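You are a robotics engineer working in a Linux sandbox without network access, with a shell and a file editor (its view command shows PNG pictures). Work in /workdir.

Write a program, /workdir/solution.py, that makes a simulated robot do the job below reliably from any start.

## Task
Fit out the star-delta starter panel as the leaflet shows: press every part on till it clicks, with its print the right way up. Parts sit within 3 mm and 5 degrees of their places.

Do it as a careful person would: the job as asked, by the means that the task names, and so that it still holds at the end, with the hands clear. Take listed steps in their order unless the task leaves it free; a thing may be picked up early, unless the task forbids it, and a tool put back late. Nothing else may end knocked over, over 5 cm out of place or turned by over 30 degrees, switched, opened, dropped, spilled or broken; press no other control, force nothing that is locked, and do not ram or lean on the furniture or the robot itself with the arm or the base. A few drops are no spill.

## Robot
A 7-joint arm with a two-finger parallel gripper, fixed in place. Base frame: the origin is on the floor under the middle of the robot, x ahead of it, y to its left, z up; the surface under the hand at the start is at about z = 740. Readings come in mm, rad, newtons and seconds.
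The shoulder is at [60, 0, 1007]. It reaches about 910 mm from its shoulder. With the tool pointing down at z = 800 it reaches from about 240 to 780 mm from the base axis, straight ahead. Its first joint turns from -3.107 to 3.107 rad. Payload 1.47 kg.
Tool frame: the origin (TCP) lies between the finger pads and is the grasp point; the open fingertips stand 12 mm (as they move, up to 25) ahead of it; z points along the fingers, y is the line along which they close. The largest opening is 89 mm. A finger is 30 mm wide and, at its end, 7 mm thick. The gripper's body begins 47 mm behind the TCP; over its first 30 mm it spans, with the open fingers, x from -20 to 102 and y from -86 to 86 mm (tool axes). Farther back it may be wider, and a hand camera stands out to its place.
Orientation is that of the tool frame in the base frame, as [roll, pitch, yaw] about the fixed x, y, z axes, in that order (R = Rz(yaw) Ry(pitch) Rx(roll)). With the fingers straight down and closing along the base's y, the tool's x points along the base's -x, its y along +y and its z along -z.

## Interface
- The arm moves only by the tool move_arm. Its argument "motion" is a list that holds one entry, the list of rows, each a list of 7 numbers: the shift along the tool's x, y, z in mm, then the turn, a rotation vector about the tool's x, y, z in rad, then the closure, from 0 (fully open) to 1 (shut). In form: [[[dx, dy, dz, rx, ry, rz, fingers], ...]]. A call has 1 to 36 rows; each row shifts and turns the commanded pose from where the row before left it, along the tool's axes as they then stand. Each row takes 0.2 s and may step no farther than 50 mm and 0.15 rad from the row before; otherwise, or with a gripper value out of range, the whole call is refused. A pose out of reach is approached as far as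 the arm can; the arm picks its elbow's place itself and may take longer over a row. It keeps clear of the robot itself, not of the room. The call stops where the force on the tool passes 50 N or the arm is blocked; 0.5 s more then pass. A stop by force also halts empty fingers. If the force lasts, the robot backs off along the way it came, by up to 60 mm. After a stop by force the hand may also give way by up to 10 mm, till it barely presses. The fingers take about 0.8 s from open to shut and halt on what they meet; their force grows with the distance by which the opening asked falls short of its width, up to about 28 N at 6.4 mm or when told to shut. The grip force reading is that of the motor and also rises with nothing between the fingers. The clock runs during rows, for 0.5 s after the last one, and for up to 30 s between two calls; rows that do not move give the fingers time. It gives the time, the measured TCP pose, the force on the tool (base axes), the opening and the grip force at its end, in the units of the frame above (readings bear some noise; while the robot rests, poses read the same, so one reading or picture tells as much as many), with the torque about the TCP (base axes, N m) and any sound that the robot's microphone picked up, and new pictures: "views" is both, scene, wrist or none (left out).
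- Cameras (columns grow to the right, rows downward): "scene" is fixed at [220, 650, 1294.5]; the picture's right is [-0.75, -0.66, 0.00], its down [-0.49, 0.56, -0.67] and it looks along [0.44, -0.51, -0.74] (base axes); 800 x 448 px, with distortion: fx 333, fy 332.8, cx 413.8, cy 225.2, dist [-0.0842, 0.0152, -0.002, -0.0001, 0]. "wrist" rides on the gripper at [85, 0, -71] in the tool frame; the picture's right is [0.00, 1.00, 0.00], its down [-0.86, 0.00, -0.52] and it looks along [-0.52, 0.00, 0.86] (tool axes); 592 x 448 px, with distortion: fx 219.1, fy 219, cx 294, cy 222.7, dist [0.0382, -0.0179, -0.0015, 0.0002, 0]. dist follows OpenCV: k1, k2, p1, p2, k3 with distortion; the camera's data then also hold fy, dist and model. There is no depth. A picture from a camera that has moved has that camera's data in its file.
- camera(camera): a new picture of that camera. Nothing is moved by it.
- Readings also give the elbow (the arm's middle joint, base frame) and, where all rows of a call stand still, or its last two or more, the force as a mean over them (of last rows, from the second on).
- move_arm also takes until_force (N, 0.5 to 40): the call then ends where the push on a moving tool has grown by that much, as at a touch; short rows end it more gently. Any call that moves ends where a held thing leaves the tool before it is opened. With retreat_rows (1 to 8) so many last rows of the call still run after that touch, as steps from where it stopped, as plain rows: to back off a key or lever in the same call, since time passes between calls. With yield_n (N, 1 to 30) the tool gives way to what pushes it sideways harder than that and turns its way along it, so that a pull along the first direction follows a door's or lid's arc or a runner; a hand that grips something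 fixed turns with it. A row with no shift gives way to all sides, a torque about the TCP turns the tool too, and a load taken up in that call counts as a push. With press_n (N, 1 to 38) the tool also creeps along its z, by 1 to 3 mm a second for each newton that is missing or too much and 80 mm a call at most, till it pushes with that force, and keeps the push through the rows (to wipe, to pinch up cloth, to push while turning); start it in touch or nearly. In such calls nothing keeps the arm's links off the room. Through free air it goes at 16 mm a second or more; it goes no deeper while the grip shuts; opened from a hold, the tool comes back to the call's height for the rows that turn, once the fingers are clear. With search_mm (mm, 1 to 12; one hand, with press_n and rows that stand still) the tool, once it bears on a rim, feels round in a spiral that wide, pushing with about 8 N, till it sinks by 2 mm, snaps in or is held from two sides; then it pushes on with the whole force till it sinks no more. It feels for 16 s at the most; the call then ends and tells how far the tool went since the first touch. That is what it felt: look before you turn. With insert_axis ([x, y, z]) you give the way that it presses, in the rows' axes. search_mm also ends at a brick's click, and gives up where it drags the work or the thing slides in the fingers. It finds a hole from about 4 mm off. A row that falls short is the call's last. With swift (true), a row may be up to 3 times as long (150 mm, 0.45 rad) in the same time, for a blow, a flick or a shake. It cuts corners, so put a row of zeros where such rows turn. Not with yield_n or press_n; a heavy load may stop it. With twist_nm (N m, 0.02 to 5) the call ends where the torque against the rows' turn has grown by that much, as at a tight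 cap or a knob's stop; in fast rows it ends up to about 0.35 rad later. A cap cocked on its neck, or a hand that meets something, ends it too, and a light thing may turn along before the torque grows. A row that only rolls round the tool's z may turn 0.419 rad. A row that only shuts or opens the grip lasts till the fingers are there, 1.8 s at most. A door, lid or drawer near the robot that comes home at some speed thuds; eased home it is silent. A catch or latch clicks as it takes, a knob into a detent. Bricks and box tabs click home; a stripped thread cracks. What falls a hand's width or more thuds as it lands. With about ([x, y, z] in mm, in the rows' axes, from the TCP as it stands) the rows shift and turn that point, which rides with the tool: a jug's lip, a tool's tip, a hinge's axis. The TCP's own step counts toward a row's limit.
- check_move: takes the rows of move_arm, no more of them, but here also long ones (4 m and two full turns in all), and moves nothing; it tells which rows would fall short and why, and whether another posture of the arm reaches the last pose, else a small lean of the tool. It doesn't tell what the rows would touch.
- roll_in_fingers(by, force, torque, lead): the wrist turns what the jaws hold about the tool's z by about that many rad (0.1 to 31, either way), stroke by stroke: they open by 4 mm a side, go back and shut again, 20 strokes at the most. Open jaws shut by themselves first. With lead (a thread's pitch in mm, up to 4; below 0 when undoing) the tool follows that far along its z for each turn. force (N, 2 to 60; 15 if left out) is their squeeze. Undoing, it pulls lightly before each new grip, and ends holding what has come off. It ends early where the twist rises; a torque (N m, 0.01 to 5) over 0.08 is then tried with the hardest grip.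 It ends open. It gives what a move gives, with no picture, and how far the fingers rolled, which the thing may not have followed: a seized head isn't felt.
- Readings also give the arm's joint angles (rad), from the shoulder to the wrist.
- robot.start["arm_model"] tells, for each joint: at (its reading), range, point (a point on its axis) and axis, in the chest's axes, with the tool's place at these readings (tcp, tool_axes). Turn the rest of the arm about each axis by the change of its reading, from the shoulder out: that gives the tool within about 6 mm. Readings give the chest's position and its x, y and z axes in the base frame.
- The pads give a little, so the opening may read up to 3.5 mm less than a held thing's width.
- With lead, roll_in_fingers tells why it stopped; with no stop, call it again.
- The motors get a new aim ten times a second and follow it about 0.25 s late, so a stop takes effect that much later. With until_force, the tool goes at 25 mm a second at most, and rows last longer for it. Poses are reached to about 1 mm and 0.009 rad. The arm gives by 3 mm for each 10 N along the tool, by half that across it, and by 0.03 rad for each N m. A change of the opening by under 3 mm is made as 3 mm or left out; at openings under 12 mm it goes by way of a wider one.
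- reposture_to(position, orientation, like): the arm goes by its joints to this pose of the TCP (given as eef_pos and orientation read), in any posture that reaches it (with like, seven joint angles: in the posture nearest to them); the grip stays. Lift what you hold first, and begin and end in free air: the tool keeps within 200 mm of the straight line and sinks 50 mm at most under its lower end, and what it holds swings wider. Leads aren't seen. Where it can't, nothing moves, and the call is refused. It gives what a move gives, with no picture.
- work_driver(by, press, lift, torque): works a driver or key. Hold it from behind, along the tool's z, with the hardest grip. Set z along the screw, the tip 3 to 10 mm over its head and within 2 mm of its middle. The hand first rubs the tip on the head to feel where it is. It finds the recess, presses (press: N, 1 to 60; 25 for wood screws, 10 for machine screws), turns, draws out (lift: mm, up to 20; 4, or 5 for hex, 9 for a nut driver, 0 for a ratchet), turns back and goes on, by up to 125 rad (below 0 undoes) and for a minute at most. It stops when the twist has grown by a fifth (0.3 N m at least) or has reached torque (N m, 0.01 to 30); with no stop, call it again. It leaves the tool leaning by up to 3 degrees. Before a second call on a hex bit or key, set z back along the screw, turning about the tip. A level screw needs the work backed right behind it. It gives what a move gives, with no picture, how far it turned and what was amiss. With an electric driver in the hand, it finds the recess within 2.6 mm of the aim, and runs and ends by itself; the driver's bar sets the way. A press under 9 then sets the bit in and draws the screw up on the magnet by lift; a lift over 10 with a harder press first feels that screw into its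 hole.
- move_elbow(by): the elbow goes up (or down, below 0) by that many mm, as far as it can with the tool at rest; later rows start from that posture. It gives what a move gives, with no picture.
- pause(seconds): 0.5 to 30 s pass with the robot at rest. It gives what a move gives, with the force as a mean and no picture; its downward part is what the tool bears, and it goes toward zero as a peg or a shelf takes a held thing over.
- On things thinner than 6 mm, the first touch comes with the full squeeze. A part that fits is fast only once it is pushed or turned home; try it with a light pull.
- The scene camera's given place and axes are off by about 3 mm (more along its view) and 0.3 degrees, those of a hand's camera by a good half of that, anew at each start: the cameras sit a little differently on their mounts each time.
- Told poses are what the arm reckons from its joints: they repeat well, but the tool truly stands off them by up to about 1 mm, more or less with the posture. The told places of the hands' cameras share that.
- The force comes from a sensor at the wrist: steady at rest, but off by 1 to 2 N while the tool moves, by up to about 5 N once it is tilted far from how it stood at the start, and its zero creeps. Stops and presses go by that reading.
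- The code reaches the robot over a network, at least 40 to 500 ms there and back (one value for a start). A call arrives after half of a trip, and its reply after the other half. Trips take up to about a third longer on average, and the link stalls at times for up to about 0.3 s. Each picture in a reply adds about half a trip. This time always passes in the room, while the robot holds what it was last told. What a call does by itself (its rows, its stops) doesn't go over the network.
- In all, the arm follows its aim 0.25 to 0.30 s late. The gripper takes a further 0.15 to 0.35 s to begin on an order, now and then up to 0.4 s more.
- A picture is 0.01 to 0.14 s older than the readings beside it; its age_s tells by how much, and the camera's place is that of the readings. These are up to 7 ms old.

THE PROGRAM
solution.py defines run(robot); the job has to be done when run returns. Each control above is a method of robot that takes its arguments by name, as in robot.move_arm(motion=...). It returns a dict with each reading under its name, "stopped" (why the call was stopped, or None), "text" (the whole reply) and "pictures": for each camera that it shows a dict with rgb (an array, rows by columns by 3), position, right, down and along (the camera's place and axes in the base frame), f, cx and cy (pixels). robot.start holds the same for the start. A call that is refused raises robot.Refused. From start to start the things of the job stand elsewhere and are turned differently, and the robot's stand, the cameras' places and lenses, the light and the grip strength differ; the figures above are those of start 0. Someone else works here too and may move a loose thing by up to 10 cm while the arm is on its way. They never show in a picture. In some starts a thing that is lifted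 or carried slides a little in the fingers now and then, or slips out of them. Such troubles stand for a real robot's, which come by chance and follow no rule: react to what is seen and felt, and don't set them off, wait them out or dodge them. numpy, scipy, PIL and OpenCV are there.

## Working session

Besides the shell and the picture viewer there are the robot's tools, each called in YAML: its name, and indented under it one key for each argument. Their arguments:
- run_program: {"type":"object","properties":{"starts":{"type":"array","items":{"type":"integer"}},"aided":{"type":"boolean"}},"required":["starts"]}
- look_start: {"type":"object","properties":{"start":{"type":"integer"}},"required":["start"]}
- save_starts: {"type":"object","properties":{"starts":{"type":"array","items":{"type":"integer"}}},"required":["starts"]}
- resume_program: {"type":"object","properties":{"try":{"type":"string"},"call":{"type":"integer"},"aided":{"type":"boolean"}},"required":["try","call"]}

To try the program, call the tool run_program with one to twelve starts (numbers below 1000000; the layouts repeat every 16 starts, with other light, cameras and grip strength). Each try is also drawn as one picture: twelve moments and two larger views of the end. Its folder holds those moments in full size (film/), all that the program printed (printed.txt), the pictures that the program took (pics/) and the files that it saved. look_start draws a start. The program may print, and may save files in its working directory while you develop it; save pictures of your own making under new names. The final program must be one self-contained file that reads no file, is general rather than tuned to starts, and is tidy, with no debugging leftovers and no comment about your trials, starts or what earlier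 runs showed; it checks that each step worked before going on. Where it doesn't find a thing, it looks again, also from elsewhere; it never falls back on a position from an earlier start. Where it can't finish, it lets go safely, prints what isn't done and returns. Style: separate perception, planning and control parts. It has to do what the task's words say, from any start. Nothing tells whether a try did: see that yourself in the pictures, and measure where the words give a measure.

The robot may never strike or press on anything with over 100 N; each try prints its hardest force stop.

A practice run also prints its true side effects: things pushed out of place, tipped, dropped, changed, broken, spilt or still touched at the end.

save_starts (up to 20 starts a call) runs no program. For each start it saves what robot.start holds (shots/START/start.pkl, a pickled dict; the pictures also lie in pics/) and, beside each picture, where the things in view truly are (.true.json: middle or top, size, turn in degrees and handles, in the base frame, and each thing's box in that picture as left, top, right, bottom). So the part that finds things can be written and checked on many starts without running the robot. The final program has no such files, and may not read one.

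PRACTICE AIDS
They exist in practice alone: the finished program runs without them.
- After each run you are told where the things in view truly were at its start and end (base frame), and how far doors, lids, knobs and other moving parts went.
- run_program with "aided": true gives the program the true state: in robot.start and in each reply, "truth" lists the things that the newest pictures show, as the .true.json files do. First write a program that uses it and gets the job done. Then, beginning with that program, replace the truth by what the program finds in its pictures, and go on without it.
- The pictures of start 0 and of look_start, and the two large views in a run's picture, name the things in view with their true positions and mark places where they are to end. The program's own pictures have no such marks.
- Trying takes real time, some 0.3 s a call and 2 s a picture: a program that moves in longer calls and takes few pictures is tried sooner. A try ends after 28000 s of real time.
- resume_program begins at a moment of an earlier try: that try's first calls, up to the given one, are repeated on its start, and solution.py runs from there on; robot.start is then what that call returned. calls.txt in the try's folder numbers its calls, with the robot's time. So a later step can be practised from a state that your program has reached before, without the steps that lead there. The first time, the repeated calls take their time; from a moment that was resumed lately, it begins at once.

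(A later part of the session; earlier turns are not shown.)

View /workdir/v/a.png

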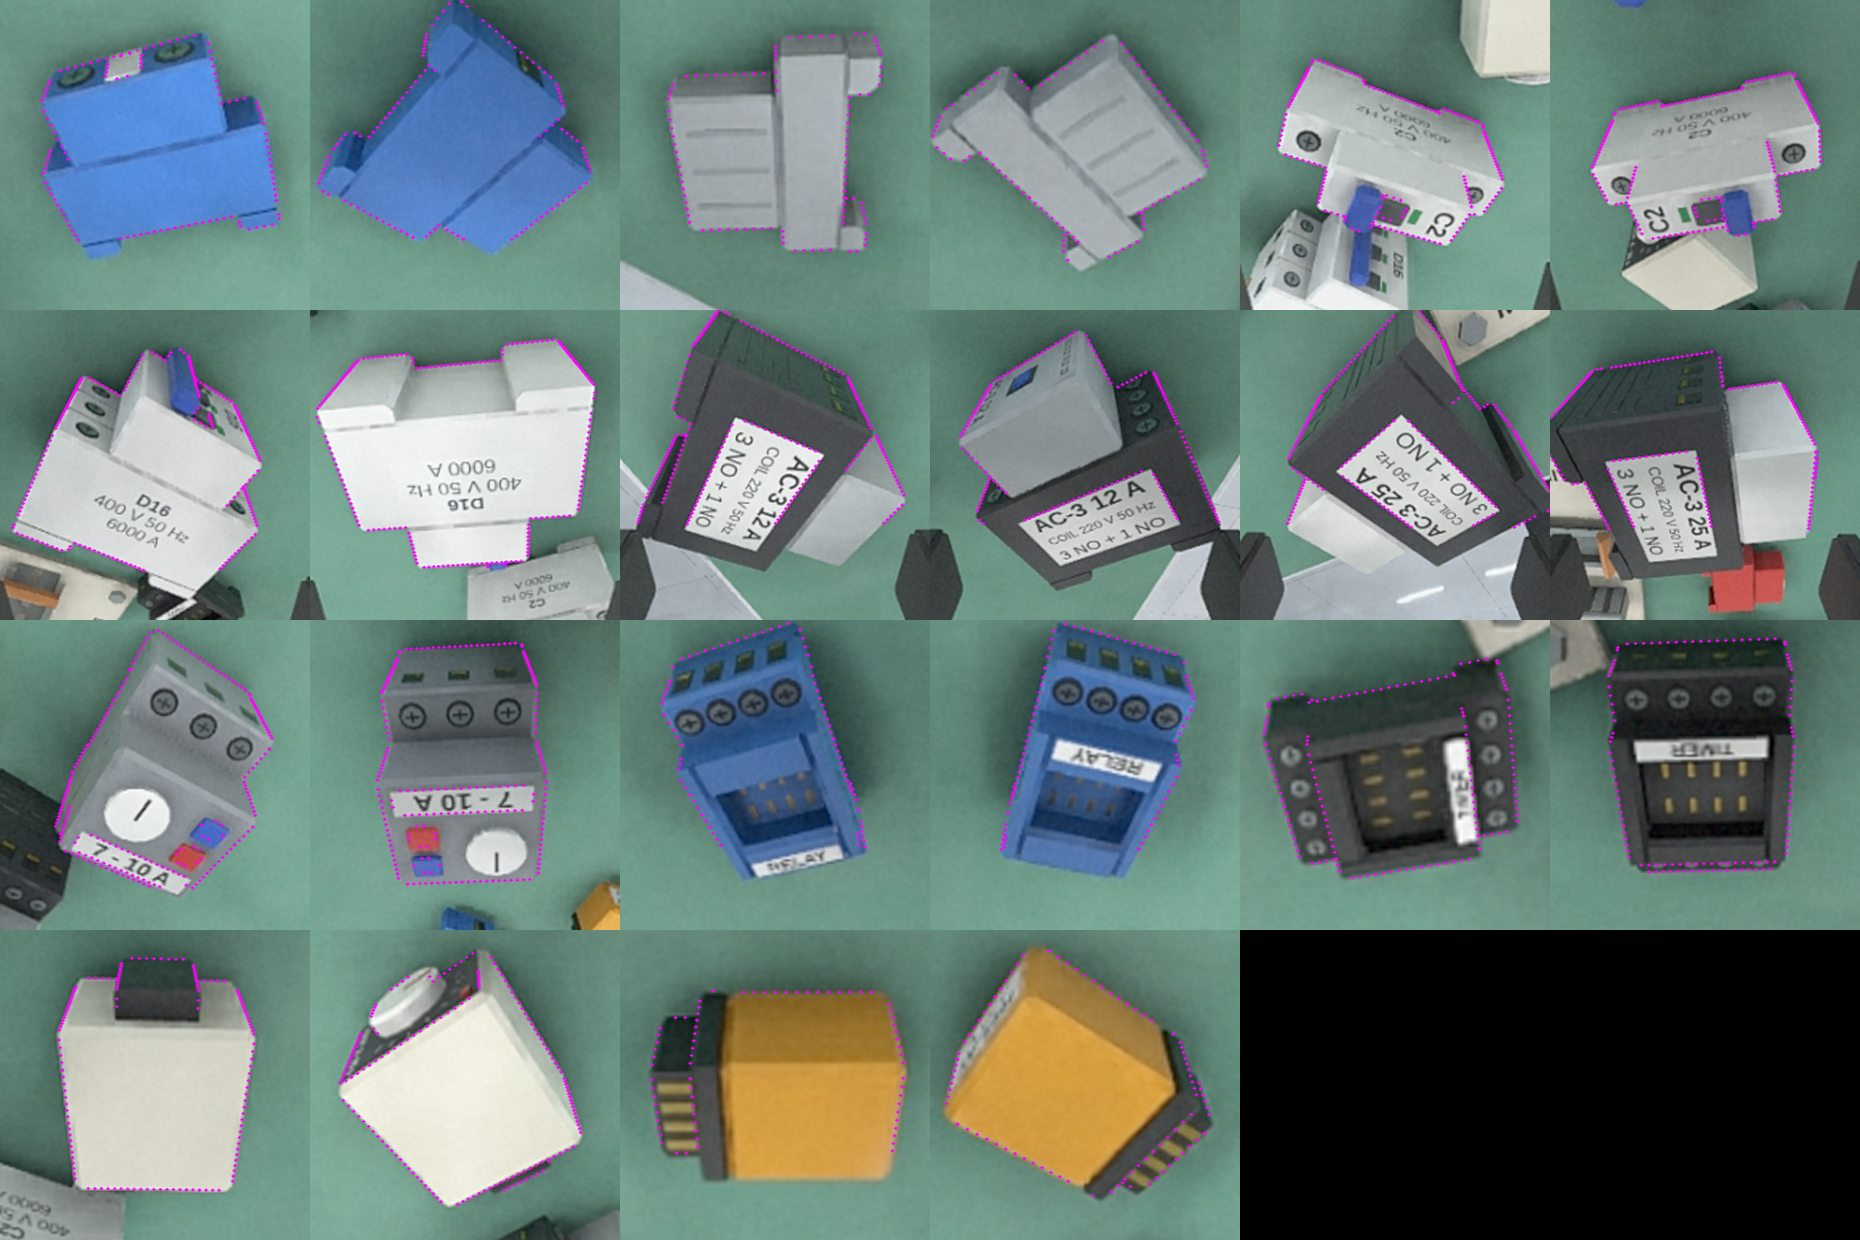

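```bash
cd /workdir
cat > dev/c1.py <<'E'
exec(open('/workdir/dev/dims.py').read())
for s in range(16):
    d=pickle.load(open(f'/workdir/shots/{s}/start.pkl','rb')); o=[]
    for c in ('scene','wrist'):
        a=d['pictures'][c]['rgb'].astype(np.float32); a=cv2.GaussianBlur(a,(0,0),1.5); R,G,B=a.transpose(2,0,1)
        m=(G>1.2*R)&(G>1.05*B)&(G>40); mat=np.median(a[m],0)
        og=(R>1.3*G)&(G>1.3*B)&(G>.4*R); 
        br=a[(a.min(2)>np.percentile(a.min(2),90))]
        raw=d['pictures'][c]['rgb'].astype(np.float32); m2=cv2.erode(m.astype(np.uint8),np.ones((9,9)))>0
        o+=[mat.astype(int),(mat/mat[1]).round(2)[[0,2]],np.median(a[og],0).astype(int),(raw-a)[m2].std().round(1)]
        if c=='wrist': g=np.median(a[415:445,250:340].reshape(-1,3),0); o+=[g.astype(int),(g/g[1]).round(2)[[0,2]]]
    print(s,*o)
E
python3 dev/c1.py
```

```text
0 [ 81 123 101] [0.66 0.82] [128  84  53] 2.3 [ 83 132 111] [0.63 0.84] [168 114  68] 1.5 [177 190 198] [0.93 1.04]
1 [ 85 131 106] [0.65 0.81] [125  83  53] 1.8 [ 85 136 113] [0.63 0.83] [166 116  72] 2.2 [188 197 199] [0.96 1.01]
2 [ 73 118  98] [0.62 0.83] [119  84  49] 1.4 [ 71 116  98] [0.62 0.84] [122  83  53] 1.1 [173 180 181] [0.96 1.  ]
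3 [ 84 133 108] [0.63 0.81] [142 100  61] 1.4 [ 69 112  90] [0.62 0.81] [147 101  61] 1.7 [182 194 194] [0.94 1.  ]
4 [ 67 101  81] [0.66 0.8 ] [102  71  50] 1.7 [ 72 108  84] [0.67 0.78] [126  80  48] 1.4 [163 161 157] [1.01 0.98]
5 [ 72 109  89] [0.66 0.82] [144  94  52] 1.5 [ 65 104  85] [0.63 0.82] [128  84  50] 2.0 [142 145 140] [0.98 0.96]
6 [ 79 127 110] [0.63 0.86] [148 103  59] 1.5 [ 82 133 114] [0.62 0.86] [139  94  60] 1.8 [203 220 232] [0.92 1.05]
7 [ 70 112  96] [0.62 0.85] [115  80  51] 2.3 [ 82 129 111] [0.64 0.86] [140  98  64] 1.7 [214 219 215] [0.98 0.98]
8 [ 92 141 110] [0.66 0.78] [139  87  54] 1.8 [ 97 152 120] [0.64 0.79] [195 131  71] 2.6 [219 227 216] [0.97 0.95]
9 [ 69 110  94] [0.63 0.85] [109  73  46] 1.2 [54 89 76] [0.6  0.86] [119  80  43] 1.5 [142 155 163] [0.92 1.05]
10 [ 74 110  86] [0.68 0.79] [95 65 42] 1.3 [ 67 110  93] [0.61 0.84] [141  99  63] 1.6 [139 152 160] [0.91 1.05]
11 [ 70 111  95] [0.63 0.85] [109  73  46] 1.2 [ 91 148 130] [0.62 0.88] [141  99  67] 1.3 [161 177 189] [0.91 1.07]
12 [ 87 143 118] [0.61 0.83] [161 112  64] 1.9 [ 83 129 108] [0.64 0.84] [121  83  55] 2.0 [175 174 170] [1.   0.98]
13 [64 99 81] [0.65 0.82] [89 60 38] 1.6 [65 98 79] [0.66 0.81] [118  76  45] 0.9 [143 137 129] [1.04 0.94]
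14 [ 67 102  85] [0.66 0.83] [98 66 41] 2.3 [ 66 103  86] [0.65 0.84] [101  70  46] 0.9 [156 156 154] [1.   0.99]
15 [ 68 106  87] [0.64 0.82] [114  79  49] 2.2 [ 87 138 115] [0.63 0.83] [151 107  66] 2.3 [196 205 210] [0.95 1.03]
```

```bash
cd /workdir && ls -la . src dev v | head -120
```

```text
.:
total 48
drwxr-xr-x  9 agent agent 4096 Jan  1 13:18 .
drwxr-xr-x 22 root  root  4096 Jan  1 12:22 ..
drwxr-xr-x  2 agent agent 4096 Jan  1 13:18 dev
drwxr-xr-x  2 agent agent 4096 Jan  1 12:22 pics
drwxr-xr-x  9 agent agent 4096 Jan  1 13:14 runs
drwxr-xr-x 18 agent agent 4096 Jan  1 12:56 shots
-rw-r--r--  1 agent agent 4681 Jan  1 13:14 solution.py
drwxr-xr-x  2 agent agent 4096 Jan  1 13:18 src
drwxr-xr-x  3 agent agent 4096 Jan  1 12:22 start0
drwxr-xr-x  2 agent agent 4096 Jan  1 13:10 v

dev:
total 108
drwxr-xr-x 2 agent agent  4096 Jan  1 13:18 .
drwxr-xr-x 9 agent agent  4096 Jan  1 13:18 ..
-rw-r--r-- 1 agent agent  1530 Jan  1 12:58 base.py
-rw-r--r-- 1 agent agent   783 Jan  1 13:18 c1.py
-rw-r--r-- 1 agent agent  1940 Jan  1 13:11 cal0.py
-rw-r--r-- 1 agent agent  1964 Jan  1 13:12 cal1.py
-rw-r--r-- 1 agent agent  2046 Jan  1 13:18 d1.py
-rw-r--r-- 1 agent agent   176 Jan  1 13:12 delta0.npy
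-rw-r--r-- 1 agent agent  4505 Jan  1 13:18 dims.py
-rw-r--r-- 1 agent agent   895 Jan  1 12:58 ex1.py
-rw-r--r-- 1 agent agent   761 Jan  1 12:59 ex2.py
-rw-r--r-- 1 agent agent  1465 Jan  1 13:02 ex3.py
-rw-r--r-- 1 agent agent  1755 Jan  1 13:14 ex4.py
-rw-r--r-- 1 agent agent 18620 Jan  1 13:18 fit0.pkl
-rw-r--r-- 1 agent agent  1396 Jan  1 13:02 kin0.py
-rw-r--r-- 1 agent agent   694 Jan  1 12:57 ls_truth.py
-rw-r--r-- 1 agent agent   527 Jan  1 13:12 m1.py
-rw-r--r-- 1 agent agent   840 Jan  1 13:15 m2.py
-rw-r--r-- 1 agent agent   760 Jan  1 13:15 m3.py
-rw-r--r-- 1 agent agent   599 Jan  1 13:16 m4.py
-rw-r--r-- 1 agent agent  1504 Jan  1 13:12 rect.py
-rw-r--r-- 1 agent agent  1328 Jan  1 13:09 u.py

src:
total 32
drwxr-xr-x 2 agent agent 4096 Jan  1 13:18 .
drwxr-xr-x 9 agent agent 4096 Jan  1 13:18 ..
-rw-r--r-- 1 agent agent 2711 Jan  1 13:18 00_head.py
-rw-r--r-- 1 agent agent 5510 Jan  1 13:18 10_shapes.py
-rw-r--r-- 1 agent agent 2830 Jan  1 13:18 12_models.py
-rw-r--r-- 1 agent agent 4554 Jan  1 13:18 20_view.py

v:
total 30052
drwxr-xr-x 2 agent agent    4096 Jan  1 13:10 .
drwxr-xr-x 9 agent agent    4096 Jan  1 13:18 ..
-rw-r--r-- 1 agent agent 2609979 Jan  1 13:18 a.png
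-rw-r--r-- 1 agent agent 3813604 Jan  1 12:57 all0.png
-rw-r--r-- 1 agent agent 3831409 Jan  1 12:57 all1.png
-rw-r--r-- 1 agent agent 3754662 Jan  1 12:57 all2.png
-rw-r--r-- 1 agent agent 3874751 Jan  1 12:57 all3.png
-rw-r--r-- 1 agent agent 2274133 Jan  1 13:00 b.png
-rw-r--r-- 1 agent agent 3279994 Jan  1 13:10 p0.png
-rw-r--r-- 1 agent agent 3169527 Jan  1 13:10 p1.png
-rw-r--r-- 1 agent agent 3565018 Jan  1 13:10 p2.png
-rw-r--r-- 1 agent agent  569845 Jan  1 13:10 p3.png
```

```bash
cd /workdir && cat src/00_head.py src/10_shapes.py src/12_models.py src/20_view.py
```

```text
"""Fits out the star-delta starter panel.

The hand camera surveys the bench. Box models of the panel and the parts are
matched to the pictures. Parts that lie over are stood up, and each part is
then pressed into its seat in the order of the leaflet's steps.

Units are mm, rad and N. Poses are 4 x 4 matrices in the base frame. A part's
own frame has x along the rail, y up its print and z out of the panel, with
the origin in the middle of its underside.
"""
import itertools
from dataclasses import dataclass, field

import cv2
import numpy as np
from scipy import ndimage
from scipy.spatial.transform import Rotation

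cv2.setNumThreads(1)

BENCH_Z = 740.0
X, Y, Z = np.eye(3)


# ======================================================================
# Geometry
# ======================================================================

def pose(rotation=None, position=(0.0, 0.0, 0.0)):
    out = np.eye(4)
    if rotation is not None:
        out[:3, :3] = rotation
    out[:3, 3] = position
    return out


def shift(x=0.0, y=0.0, z=0.0):
    return pose(None, (x, y, z))


def turn(vector):
    """The pose that turns by a rotation vector."""
    return pose(cv2.Rodrigues(np.asarray(vector, float))[0])


def inverse(frame):
    rotation = frame[:3, :3].T
    return pose(rotation, -rotation @ frame[:3, 3])


def carry(frame, points):
    return points @ frame[:3, :3].T + frame[:3, 3]


def turn_vector(rotation):
    return Rotation.from_matrix(rotation[:3, :3]).as_rotvec()


def turn_angle(first, second):
    cosine = (np.sum(first[:3, :3] * second[:3, :3]) - 1) / 2
    return float(np.arccos(np.clip(cosine, -1, 1)))


def turned_about(frame, point, vector):
    """The frame turned by a rotation vector about a point, both in its parent's axes."""
    return shift(*point) @ turn(vector) @ shift(*-np.asarray(point)) @ frame


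def blend(first, second, share):
    """The pose part of the way from first to second, straight and by the shortest turn."""
    out = first @ turn(share * turn_vector(first[:3, :3].T @ second[:3, :3]))
    out[:3, 3] = first[:3, 3] + share * (second[:3, 3] - first[:3, 3])
    return out


def unit(vectors):
    return vectors / np.maximum(np.linalg.norm(vectors, axis=-1, keepdims=True), 1e-9)


def heading(vector):
    return float(np.arctan2(vector[1], vector[0]))


def wrapped(angle):
    return (angle + np.pi) % (2 * np.pi) - np.pi


def spaced(low, high, step):
    """The middles of equal cells, about step wide, from low to high."""
    count = max(1, int(round((high - low) / step)))
    return low + (np.arange(count) + 0.5) * (high - low) / count


def mesh(*axes):
    return np.stack(np.meshgrid(*axes, indexing="ij"), -1).reshape(-1, len(axes))


# ======================================================================
# Shapes: everything on the bench is a set of painted boxes
# ======================================================================

MAT, GREEN, RED, ORANGE, YELLOW, BLUE, BLACK, SLATE, GREY, WHITE, CREAM, HIDDEN = range(12)
PRINT_THICKNESS = 0.1


def box(paint, xs, ys, zs, bevel=1.0):
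    """A box. Each span is (low, high), or a size about zero. A flat span makes it a print."""
    spans = [(-s / 2, s / 2) if np.isscalar(s) else s for s in (xs, ys, zs)]
    low, high = np.array(spans, float).T
    return low, high, paint, np.broadcast_to(bevel, 3)


def about(middle, size):
    return middle - size / 2, middle + size / 2


def both_sides(paint, xs, ys, zs, bevel=1.0, axis=1):
    """A box and its mirror image along an axis."""
    low, high, paint, bevel = box(paint, xs, ys, zs, bevel)
    other_low, other_high = low.copy(), high.copy()
    other_low[axis], other_high[axis] = -high[axis], -low[axis]
    return [(low, high, paint, bevel), (other_low, other_high, paint, bevel)]


class Shape:
    """Boxes, with samples of their edges and faces for matching against pictures."""

    def __init__(self, boxes, edge_step=2.0, face_step=4.0):
        self.low, self.high, self.paint, self.bevel = (np.array(c) for c in zip(*boxes))
        self.flat = (self.high - self.low).min(1) == 0
        self.solid_low, self.solid_high = self.low[~self.flat], self.high[~self.flat]
        self.least, self.most = self.solid_low.min(0), self.solid_high.max(0)
        self.middle, self.size = (self.least + self.most) / 2, self.most - self.least
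        self.radius = float(np.linalg.norm(self.size)) / 2
        self.corners = np.concatenate([mesh(*zip(low, high)) for low, high
                                       in zip(self.solid_low, self.solid_high)])
        self._sample_edges(edge_step)
        self._sample_faces(face_step)

    def distance(self, points):
        """Distance of points from the solid; below zero inside it."""
        points = points[:, None]
        excess = np.maximum(self.solid_low - points, points - self.solid_high)
        outside = np.sqrt((np.maximum(excess, 0) ** 2).sum(2))
        return (outside + np.minimum(excess.max(2), 0)).min(1)

    def hides(self, points, eye):
        """Whether the solid lies between each point and the eye."""
        way = eye - points
        way = np.where(np.abs(way) < 1e-6, 1e-6, way)[:, None]
        near = (self.solid_low - points[:, None]) / way
        far = (self.solid_high - points[:, None]) / way
        enter, leave = np.minimum(near, far).max(2), np.maximum(near, far).min(2)
        return ((enter < leave) & (leave > 0) & (enter < 1)).any(1)

    def _sample_edges(self, step):
        """Edge points with the normals of their two faces; a print's own normal comes first."""
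        rows = []
        for index, (low, high) in enumerate(zip(self.low, self.high)):
            for along, first, second in itertools.permutations(range(3)):
                if self.flat[index] and low[first] != high[first]:
                    continue
                if not self.flat[index] and first > second or high[along] - low[along] < 4:
                    continue
                inset = 0.8 + self.bevel[index, [first, second]].max()
                places = spaced(low[along] + inset, high[along] - inset, step)
                for side1, side2 in itertools.product((-1, 1), repeat=2):
                    points = np.zeros((len(places), 3))
                    points[:, along] = places
                    points[:, first] = (high if side1 > 0 else low)[first]
                    points[:, second] = (high if side2 > 0 else low)[second]
                    one, two = side1 * np.eye(3)[first], side2 * np.eye(3)[second]
                    bare = self.distance(points + 0.4 * one - 0.8 * two) > 0
                    if not self.flat[index]:
                        bare &= self.distance(points + 0.4 * two - 0.8 * one) > 0
                    rows += [(p, one, two, self.bevel[index, along], index) for p in points[bare]]
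        (self.edge_point, self.edge_first, self.edge_second,
         self.edge_bevel, self.edge_box) = (np.array(c) for c in zip(*rows))

    def _sample_faces(self, step):
        """Points on the outer surface, with normal, area and paint."""
        parts = []
        for index in np.flatnonzero(~self.flat):
            low, high = self.low[index], self.high[index]
            for axis, side in itertools.product(range(3), (-1, 1)):
                spans = [spaced(a, b, step) for a, b in zip(low, high)]
                spans[axis] = [(high if side > 0 else low)[axis]]
                points = mesh(*spans)
                normal = side * np.eye(3)[axis]
                area = np.prod(np.delete(high - low, axis)) / len(points)
                points = points[self.distance(points + 0.3 * normal) > 0]
                paint = np.full(len(points), self.paint[index])
                for other in np.flatnonzero(self.flat):
                    covered = ((points > self.low[other] - PRINT_THICKNESS)
                               & (points < self.high[other] + PRINT_THICKNESS)).all(1)
                    paint[covered] = self.paint[other]
                parts.append((points, np.tile(normal, (len(points), 1)),
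                              np.full(len(points), area), paint))
        (self.face_point, self.face_normal,
         self.face_area, self.face_paint) = (np.concatenate(c) for c in zip(*parts))


RAIL_SLOT = 17.8


def rail_body(paint, width, length, height, bevel=1.0):
    """The body of a part, with the two feet that straddle the rail."""
    return [box(paint, width, length, (6, height), bevel),
            *both_sides(paint, width, (RAIL_SLOT, length / 2), (0, 6), (0.3, 0.3, 0.3))]


def terminal_shape(paint):
    return Shape([*rail_body(paint, 16, 58, 34), box(paint, 16, 40, (34, 54)),
                  box(WHITE, 12, 8, (54, 54))], face_step=3.5)


def end_stop_shape():
    return Shape([*rail_body(GREY, 12, 52, 20), box(GREY, 12, 36, (20, 42))], face_step=3.5)


def breaker_shape(width):
    return Shape([*rail_body(WHITE, width, 80, 47), box(WHITE, width, 45, (47, 69)),
                  box(BLUE, width - 4, (-14, -7), (69, 76)),
                  box(BLACK, width - 9, (-7, 3), (69, 69))], face_step=4.5)


def contactor_shape(width, nose_paint, extras):
    return Shape([*rail_body(BLACK, width, 75, 54), box(nose_paint, width - 2, 42, (54, 80)),
                  *both_sides(WHITE, (width / 2, width / 2), 50, (16, 44.5), axis=0),
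                  *extras], face_step=5)


def overload_shape():
    return Shape([*rail_body(SLATE, 45, 70, 45), box(SLATE, 45, 40, (45, 69)),
                  box(WHITE, 38, (-17.5, -9), (69, 69)), box(BLUE, (9, 16), (7, 14), (69, 69)),
                  box(RED, (9, 16), (-4, 3), (69, 69))], face_step=4.5)


def base_shape(paint, width):
    return Shape([*rail_body(paint, width, 58, 20), box(paint, width, 37, (20, 28)),
                  box(WHITE, width - 9, (-18, -13), (28, 28))], face_step=3.5)


def timer_shape():
    return Shape([box(BLACK, 29, 19, (0, 8)), box(CREAM, 40, 48, (8, 60), 2),
                  box(WHITE, 18, 18, (60, 66), (1, 1, 4)), box(BLACK, 36, 44, (60, 60))])


def relay_shape():
    return Shape([box(BLACK, 16, 20, (0, 7)), box(BLACK, 22, 28, (7, 12)),
                  box(ORANGE, 22, 28, (12, 42), 1.5), box(WHITE, 18, 16, (42, 42))], face_step=3)


def auxiliary_shape():
    return Shape([box(WHITE, 44, 40, (0, 32)), box(BLACK, 42, 14, (32, 32))])


def panel_shape():
    boxes = [box(CREAM, 330, 250, (0, 6), 0.5), box(GREY, 296, 24, (6, 36), 0.5)]
    for y, dividers in ((62, [(-141, -136), (-80, -66), (-47, -29), (8, 30), (43, 45), (63, 65),
                              (83, 85), (103, 105), (123, 125), (139, 144)]),
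                        (-62, [(-143, -137), (-81, -67), (-22, -8), (37, 51), (96, 114), (144, 149)])):
        boxes.append(box(SLATE, 308, about(y, 35), (6, 14), 0))
        boxes += [box(ORANGE, xs, about(y, 35), (14, 23), (0, min(3, (xs[1] - xs[0]) / 2), 0))
                  for xs in dividers]
    boxes += [box(paint, about(56 + 20 * i, 14), (99, 120.5), (6, 6), 0)
              for i, paint in enumerate((YELLOW, GREEN, RED, BLUE))]
    return Shape(boxes, edge_step=4, face_step=7)


# ======================================================================
# Perception: pictures
# ======================================================================

class View:
    """One picture, free of distortion, with its camera."""

    def __init__(self, picture, mount=np.eye(4)):
        rotation = np.array([picture["right"], picture["down"], picture["along"]], float).T
        self.told = pose(Rotation.from_matrix(rotation).as_matrix(), picture["position"])
        self.lens = np.array([[picture["f"], 0, picture["cx"]],
                              [0, picture.get("fy", picture["f"]), picture["cy"]], [0, 0, 1.0]])
        self.height, self.width = picture["rgb"].shape[:2]
        maps = cv2.initUndistortRectifyMap(self.lens, np.array(picture.get("dist", [0.0] * 5), float),
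                                           None, self.lens, (self.width, self.height), cv2.CV_32FC1)
        self.rgb = cv2.remap(np.ascontiguousarray(picture["rgb"][..., :3]), *maps,
                             cv2.INTER_CUBIC, borderMode=cv2.BORDER_REPLICATE)
        self.set_mount(mount)

    def set_mount(self, mount):
        self.frame = self.told @ mount
        self.eye = self.frame[:3, 3]
        self.matrix = self.lens @ inverse(self.frame)[:3]

    def project(self, points):
        scaled = points @ self.matrix[:, :3].T + self.matrix[:, 3]
        return scaled[..., :2] / np.maximum(scaled[..., 2:], 1.0)

    def colours(self, pixels):
        pixels = pixels.astype(np.float32)
        return cv2.remap(self.rgb.astype(np.float32), pixels[..., 0], pixels[..., 1],
                         cv2.INTER_LINEAR, borderMode=cv2.BORDER_REPLICATE)

    def shows(self, pixels):
        u, v = pixels.T
        return (u > 6) & (u < self.width - 7) & (v > 6) & (v < 255)


def outline(shape, frame, view, others=()):
    """The shape's outlines and print borders that the view shows.

    Gives the edge samples' indices, their points, and the outward normals of
    the planes through edge and eye, in the base frame.
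    """
    eye = carry(inverse(frame), view.eye)
    sight = unit(eye - shape.edge_point)
    first, second = (sight * shape.edge_first).sum(1), (sight * shape.edge_second).sum(1)
    flat = shape.flat[shape.edge_box]
    index = np.flatnonzero(np.where(flat, first > 0.25, first * second < 0))
    one, two, flat = shape.edge_first[index], shape.edge_second[index], flat[index, None]
    outward = unit(np.cross(np.cross(one, two), sight[index]))
    outward *= np.sign((outward * np.where(flat, two, one + two)).sum(1))[:, None]
    cut = np.where(((outward * (one - two)).sum(1) < 0)[:, None], one, two)
    points = shape.edge_point[index] - np.where(flat, 0, shape.edge_bevel[index, None] * cut)
    clear = ~shape.hides(shape.edge_point[index] + 0.3 * np.where(flat, one, outward), eye)
    points, outward = carry(frame, points), outward @ frame[:3, :3].T
    clear &= view.shows(view.project(points))
    for other, other_frame in others:
        back = inverse(other_frame)
        for margin in (-1.5, 1.5):
            probes = points + margin * outward + 3 * unit(view.eye - points)
            clear &= ~other.hides(carry(back, probes), carry(back, view.eye))
    return index[clear], points[clear], outward[clear]


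def edge_offsets(view, points, outward, reach):
    """How far outward of each point the picture has an edge (mm), px per mm, and how clear it is."""
    pixels = view.project(points)
    normal = (outward @ view.frame[:3, :3])[:, :2]
    normal = unit(normal)
    scale = ((view.project(points + 0.1 * outward) - pixels) * normal).sum(1) / 0.1
    steps = np.arange(-reach - 1.5, reach + 1.6, 0.5)
    line = pixels[:, None] + steps[None, :, None] * normal[:, None]
    along = normal[:, None, ::-1] * [1, -1]
    profile = view.colours(np.concatenate([line - along, line, line + along]))
    profile = profile.reshape(3, len(points), len(steps), 3).mean(0)
    slope = np.linalg.norm(profile[:, 2:] - profile[:, :-2], axis=2)
    steps = steps[1:-1]
    peak = (slope[:, 1:-1] >= slope[:, :-2]) & (slope[:, 1:-1] >= slope[:, 2:])
    merit = peak * np.sqrt(slope[:, 1:-1]) * np.exp(-0.5 * (steps[1:-1] / reach) ** 2)
    best = merit.argmax(1) + 1
    rows = np.arange(len(points))
    before, top, after = (slope[rows, best + k] for k in (-1, 0, 1))
    found = steps[best] + 0.25 * (before - after) / np.minimum(before - 2 * top + after, -1e-3)
    clarity = (merit.max(1) > 0) * top ** 2 / (top ** 2 + 14.0 ** 2)
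    return np.clip(found, -reach - 1, reach + 1) / scale, scale, clarity
```

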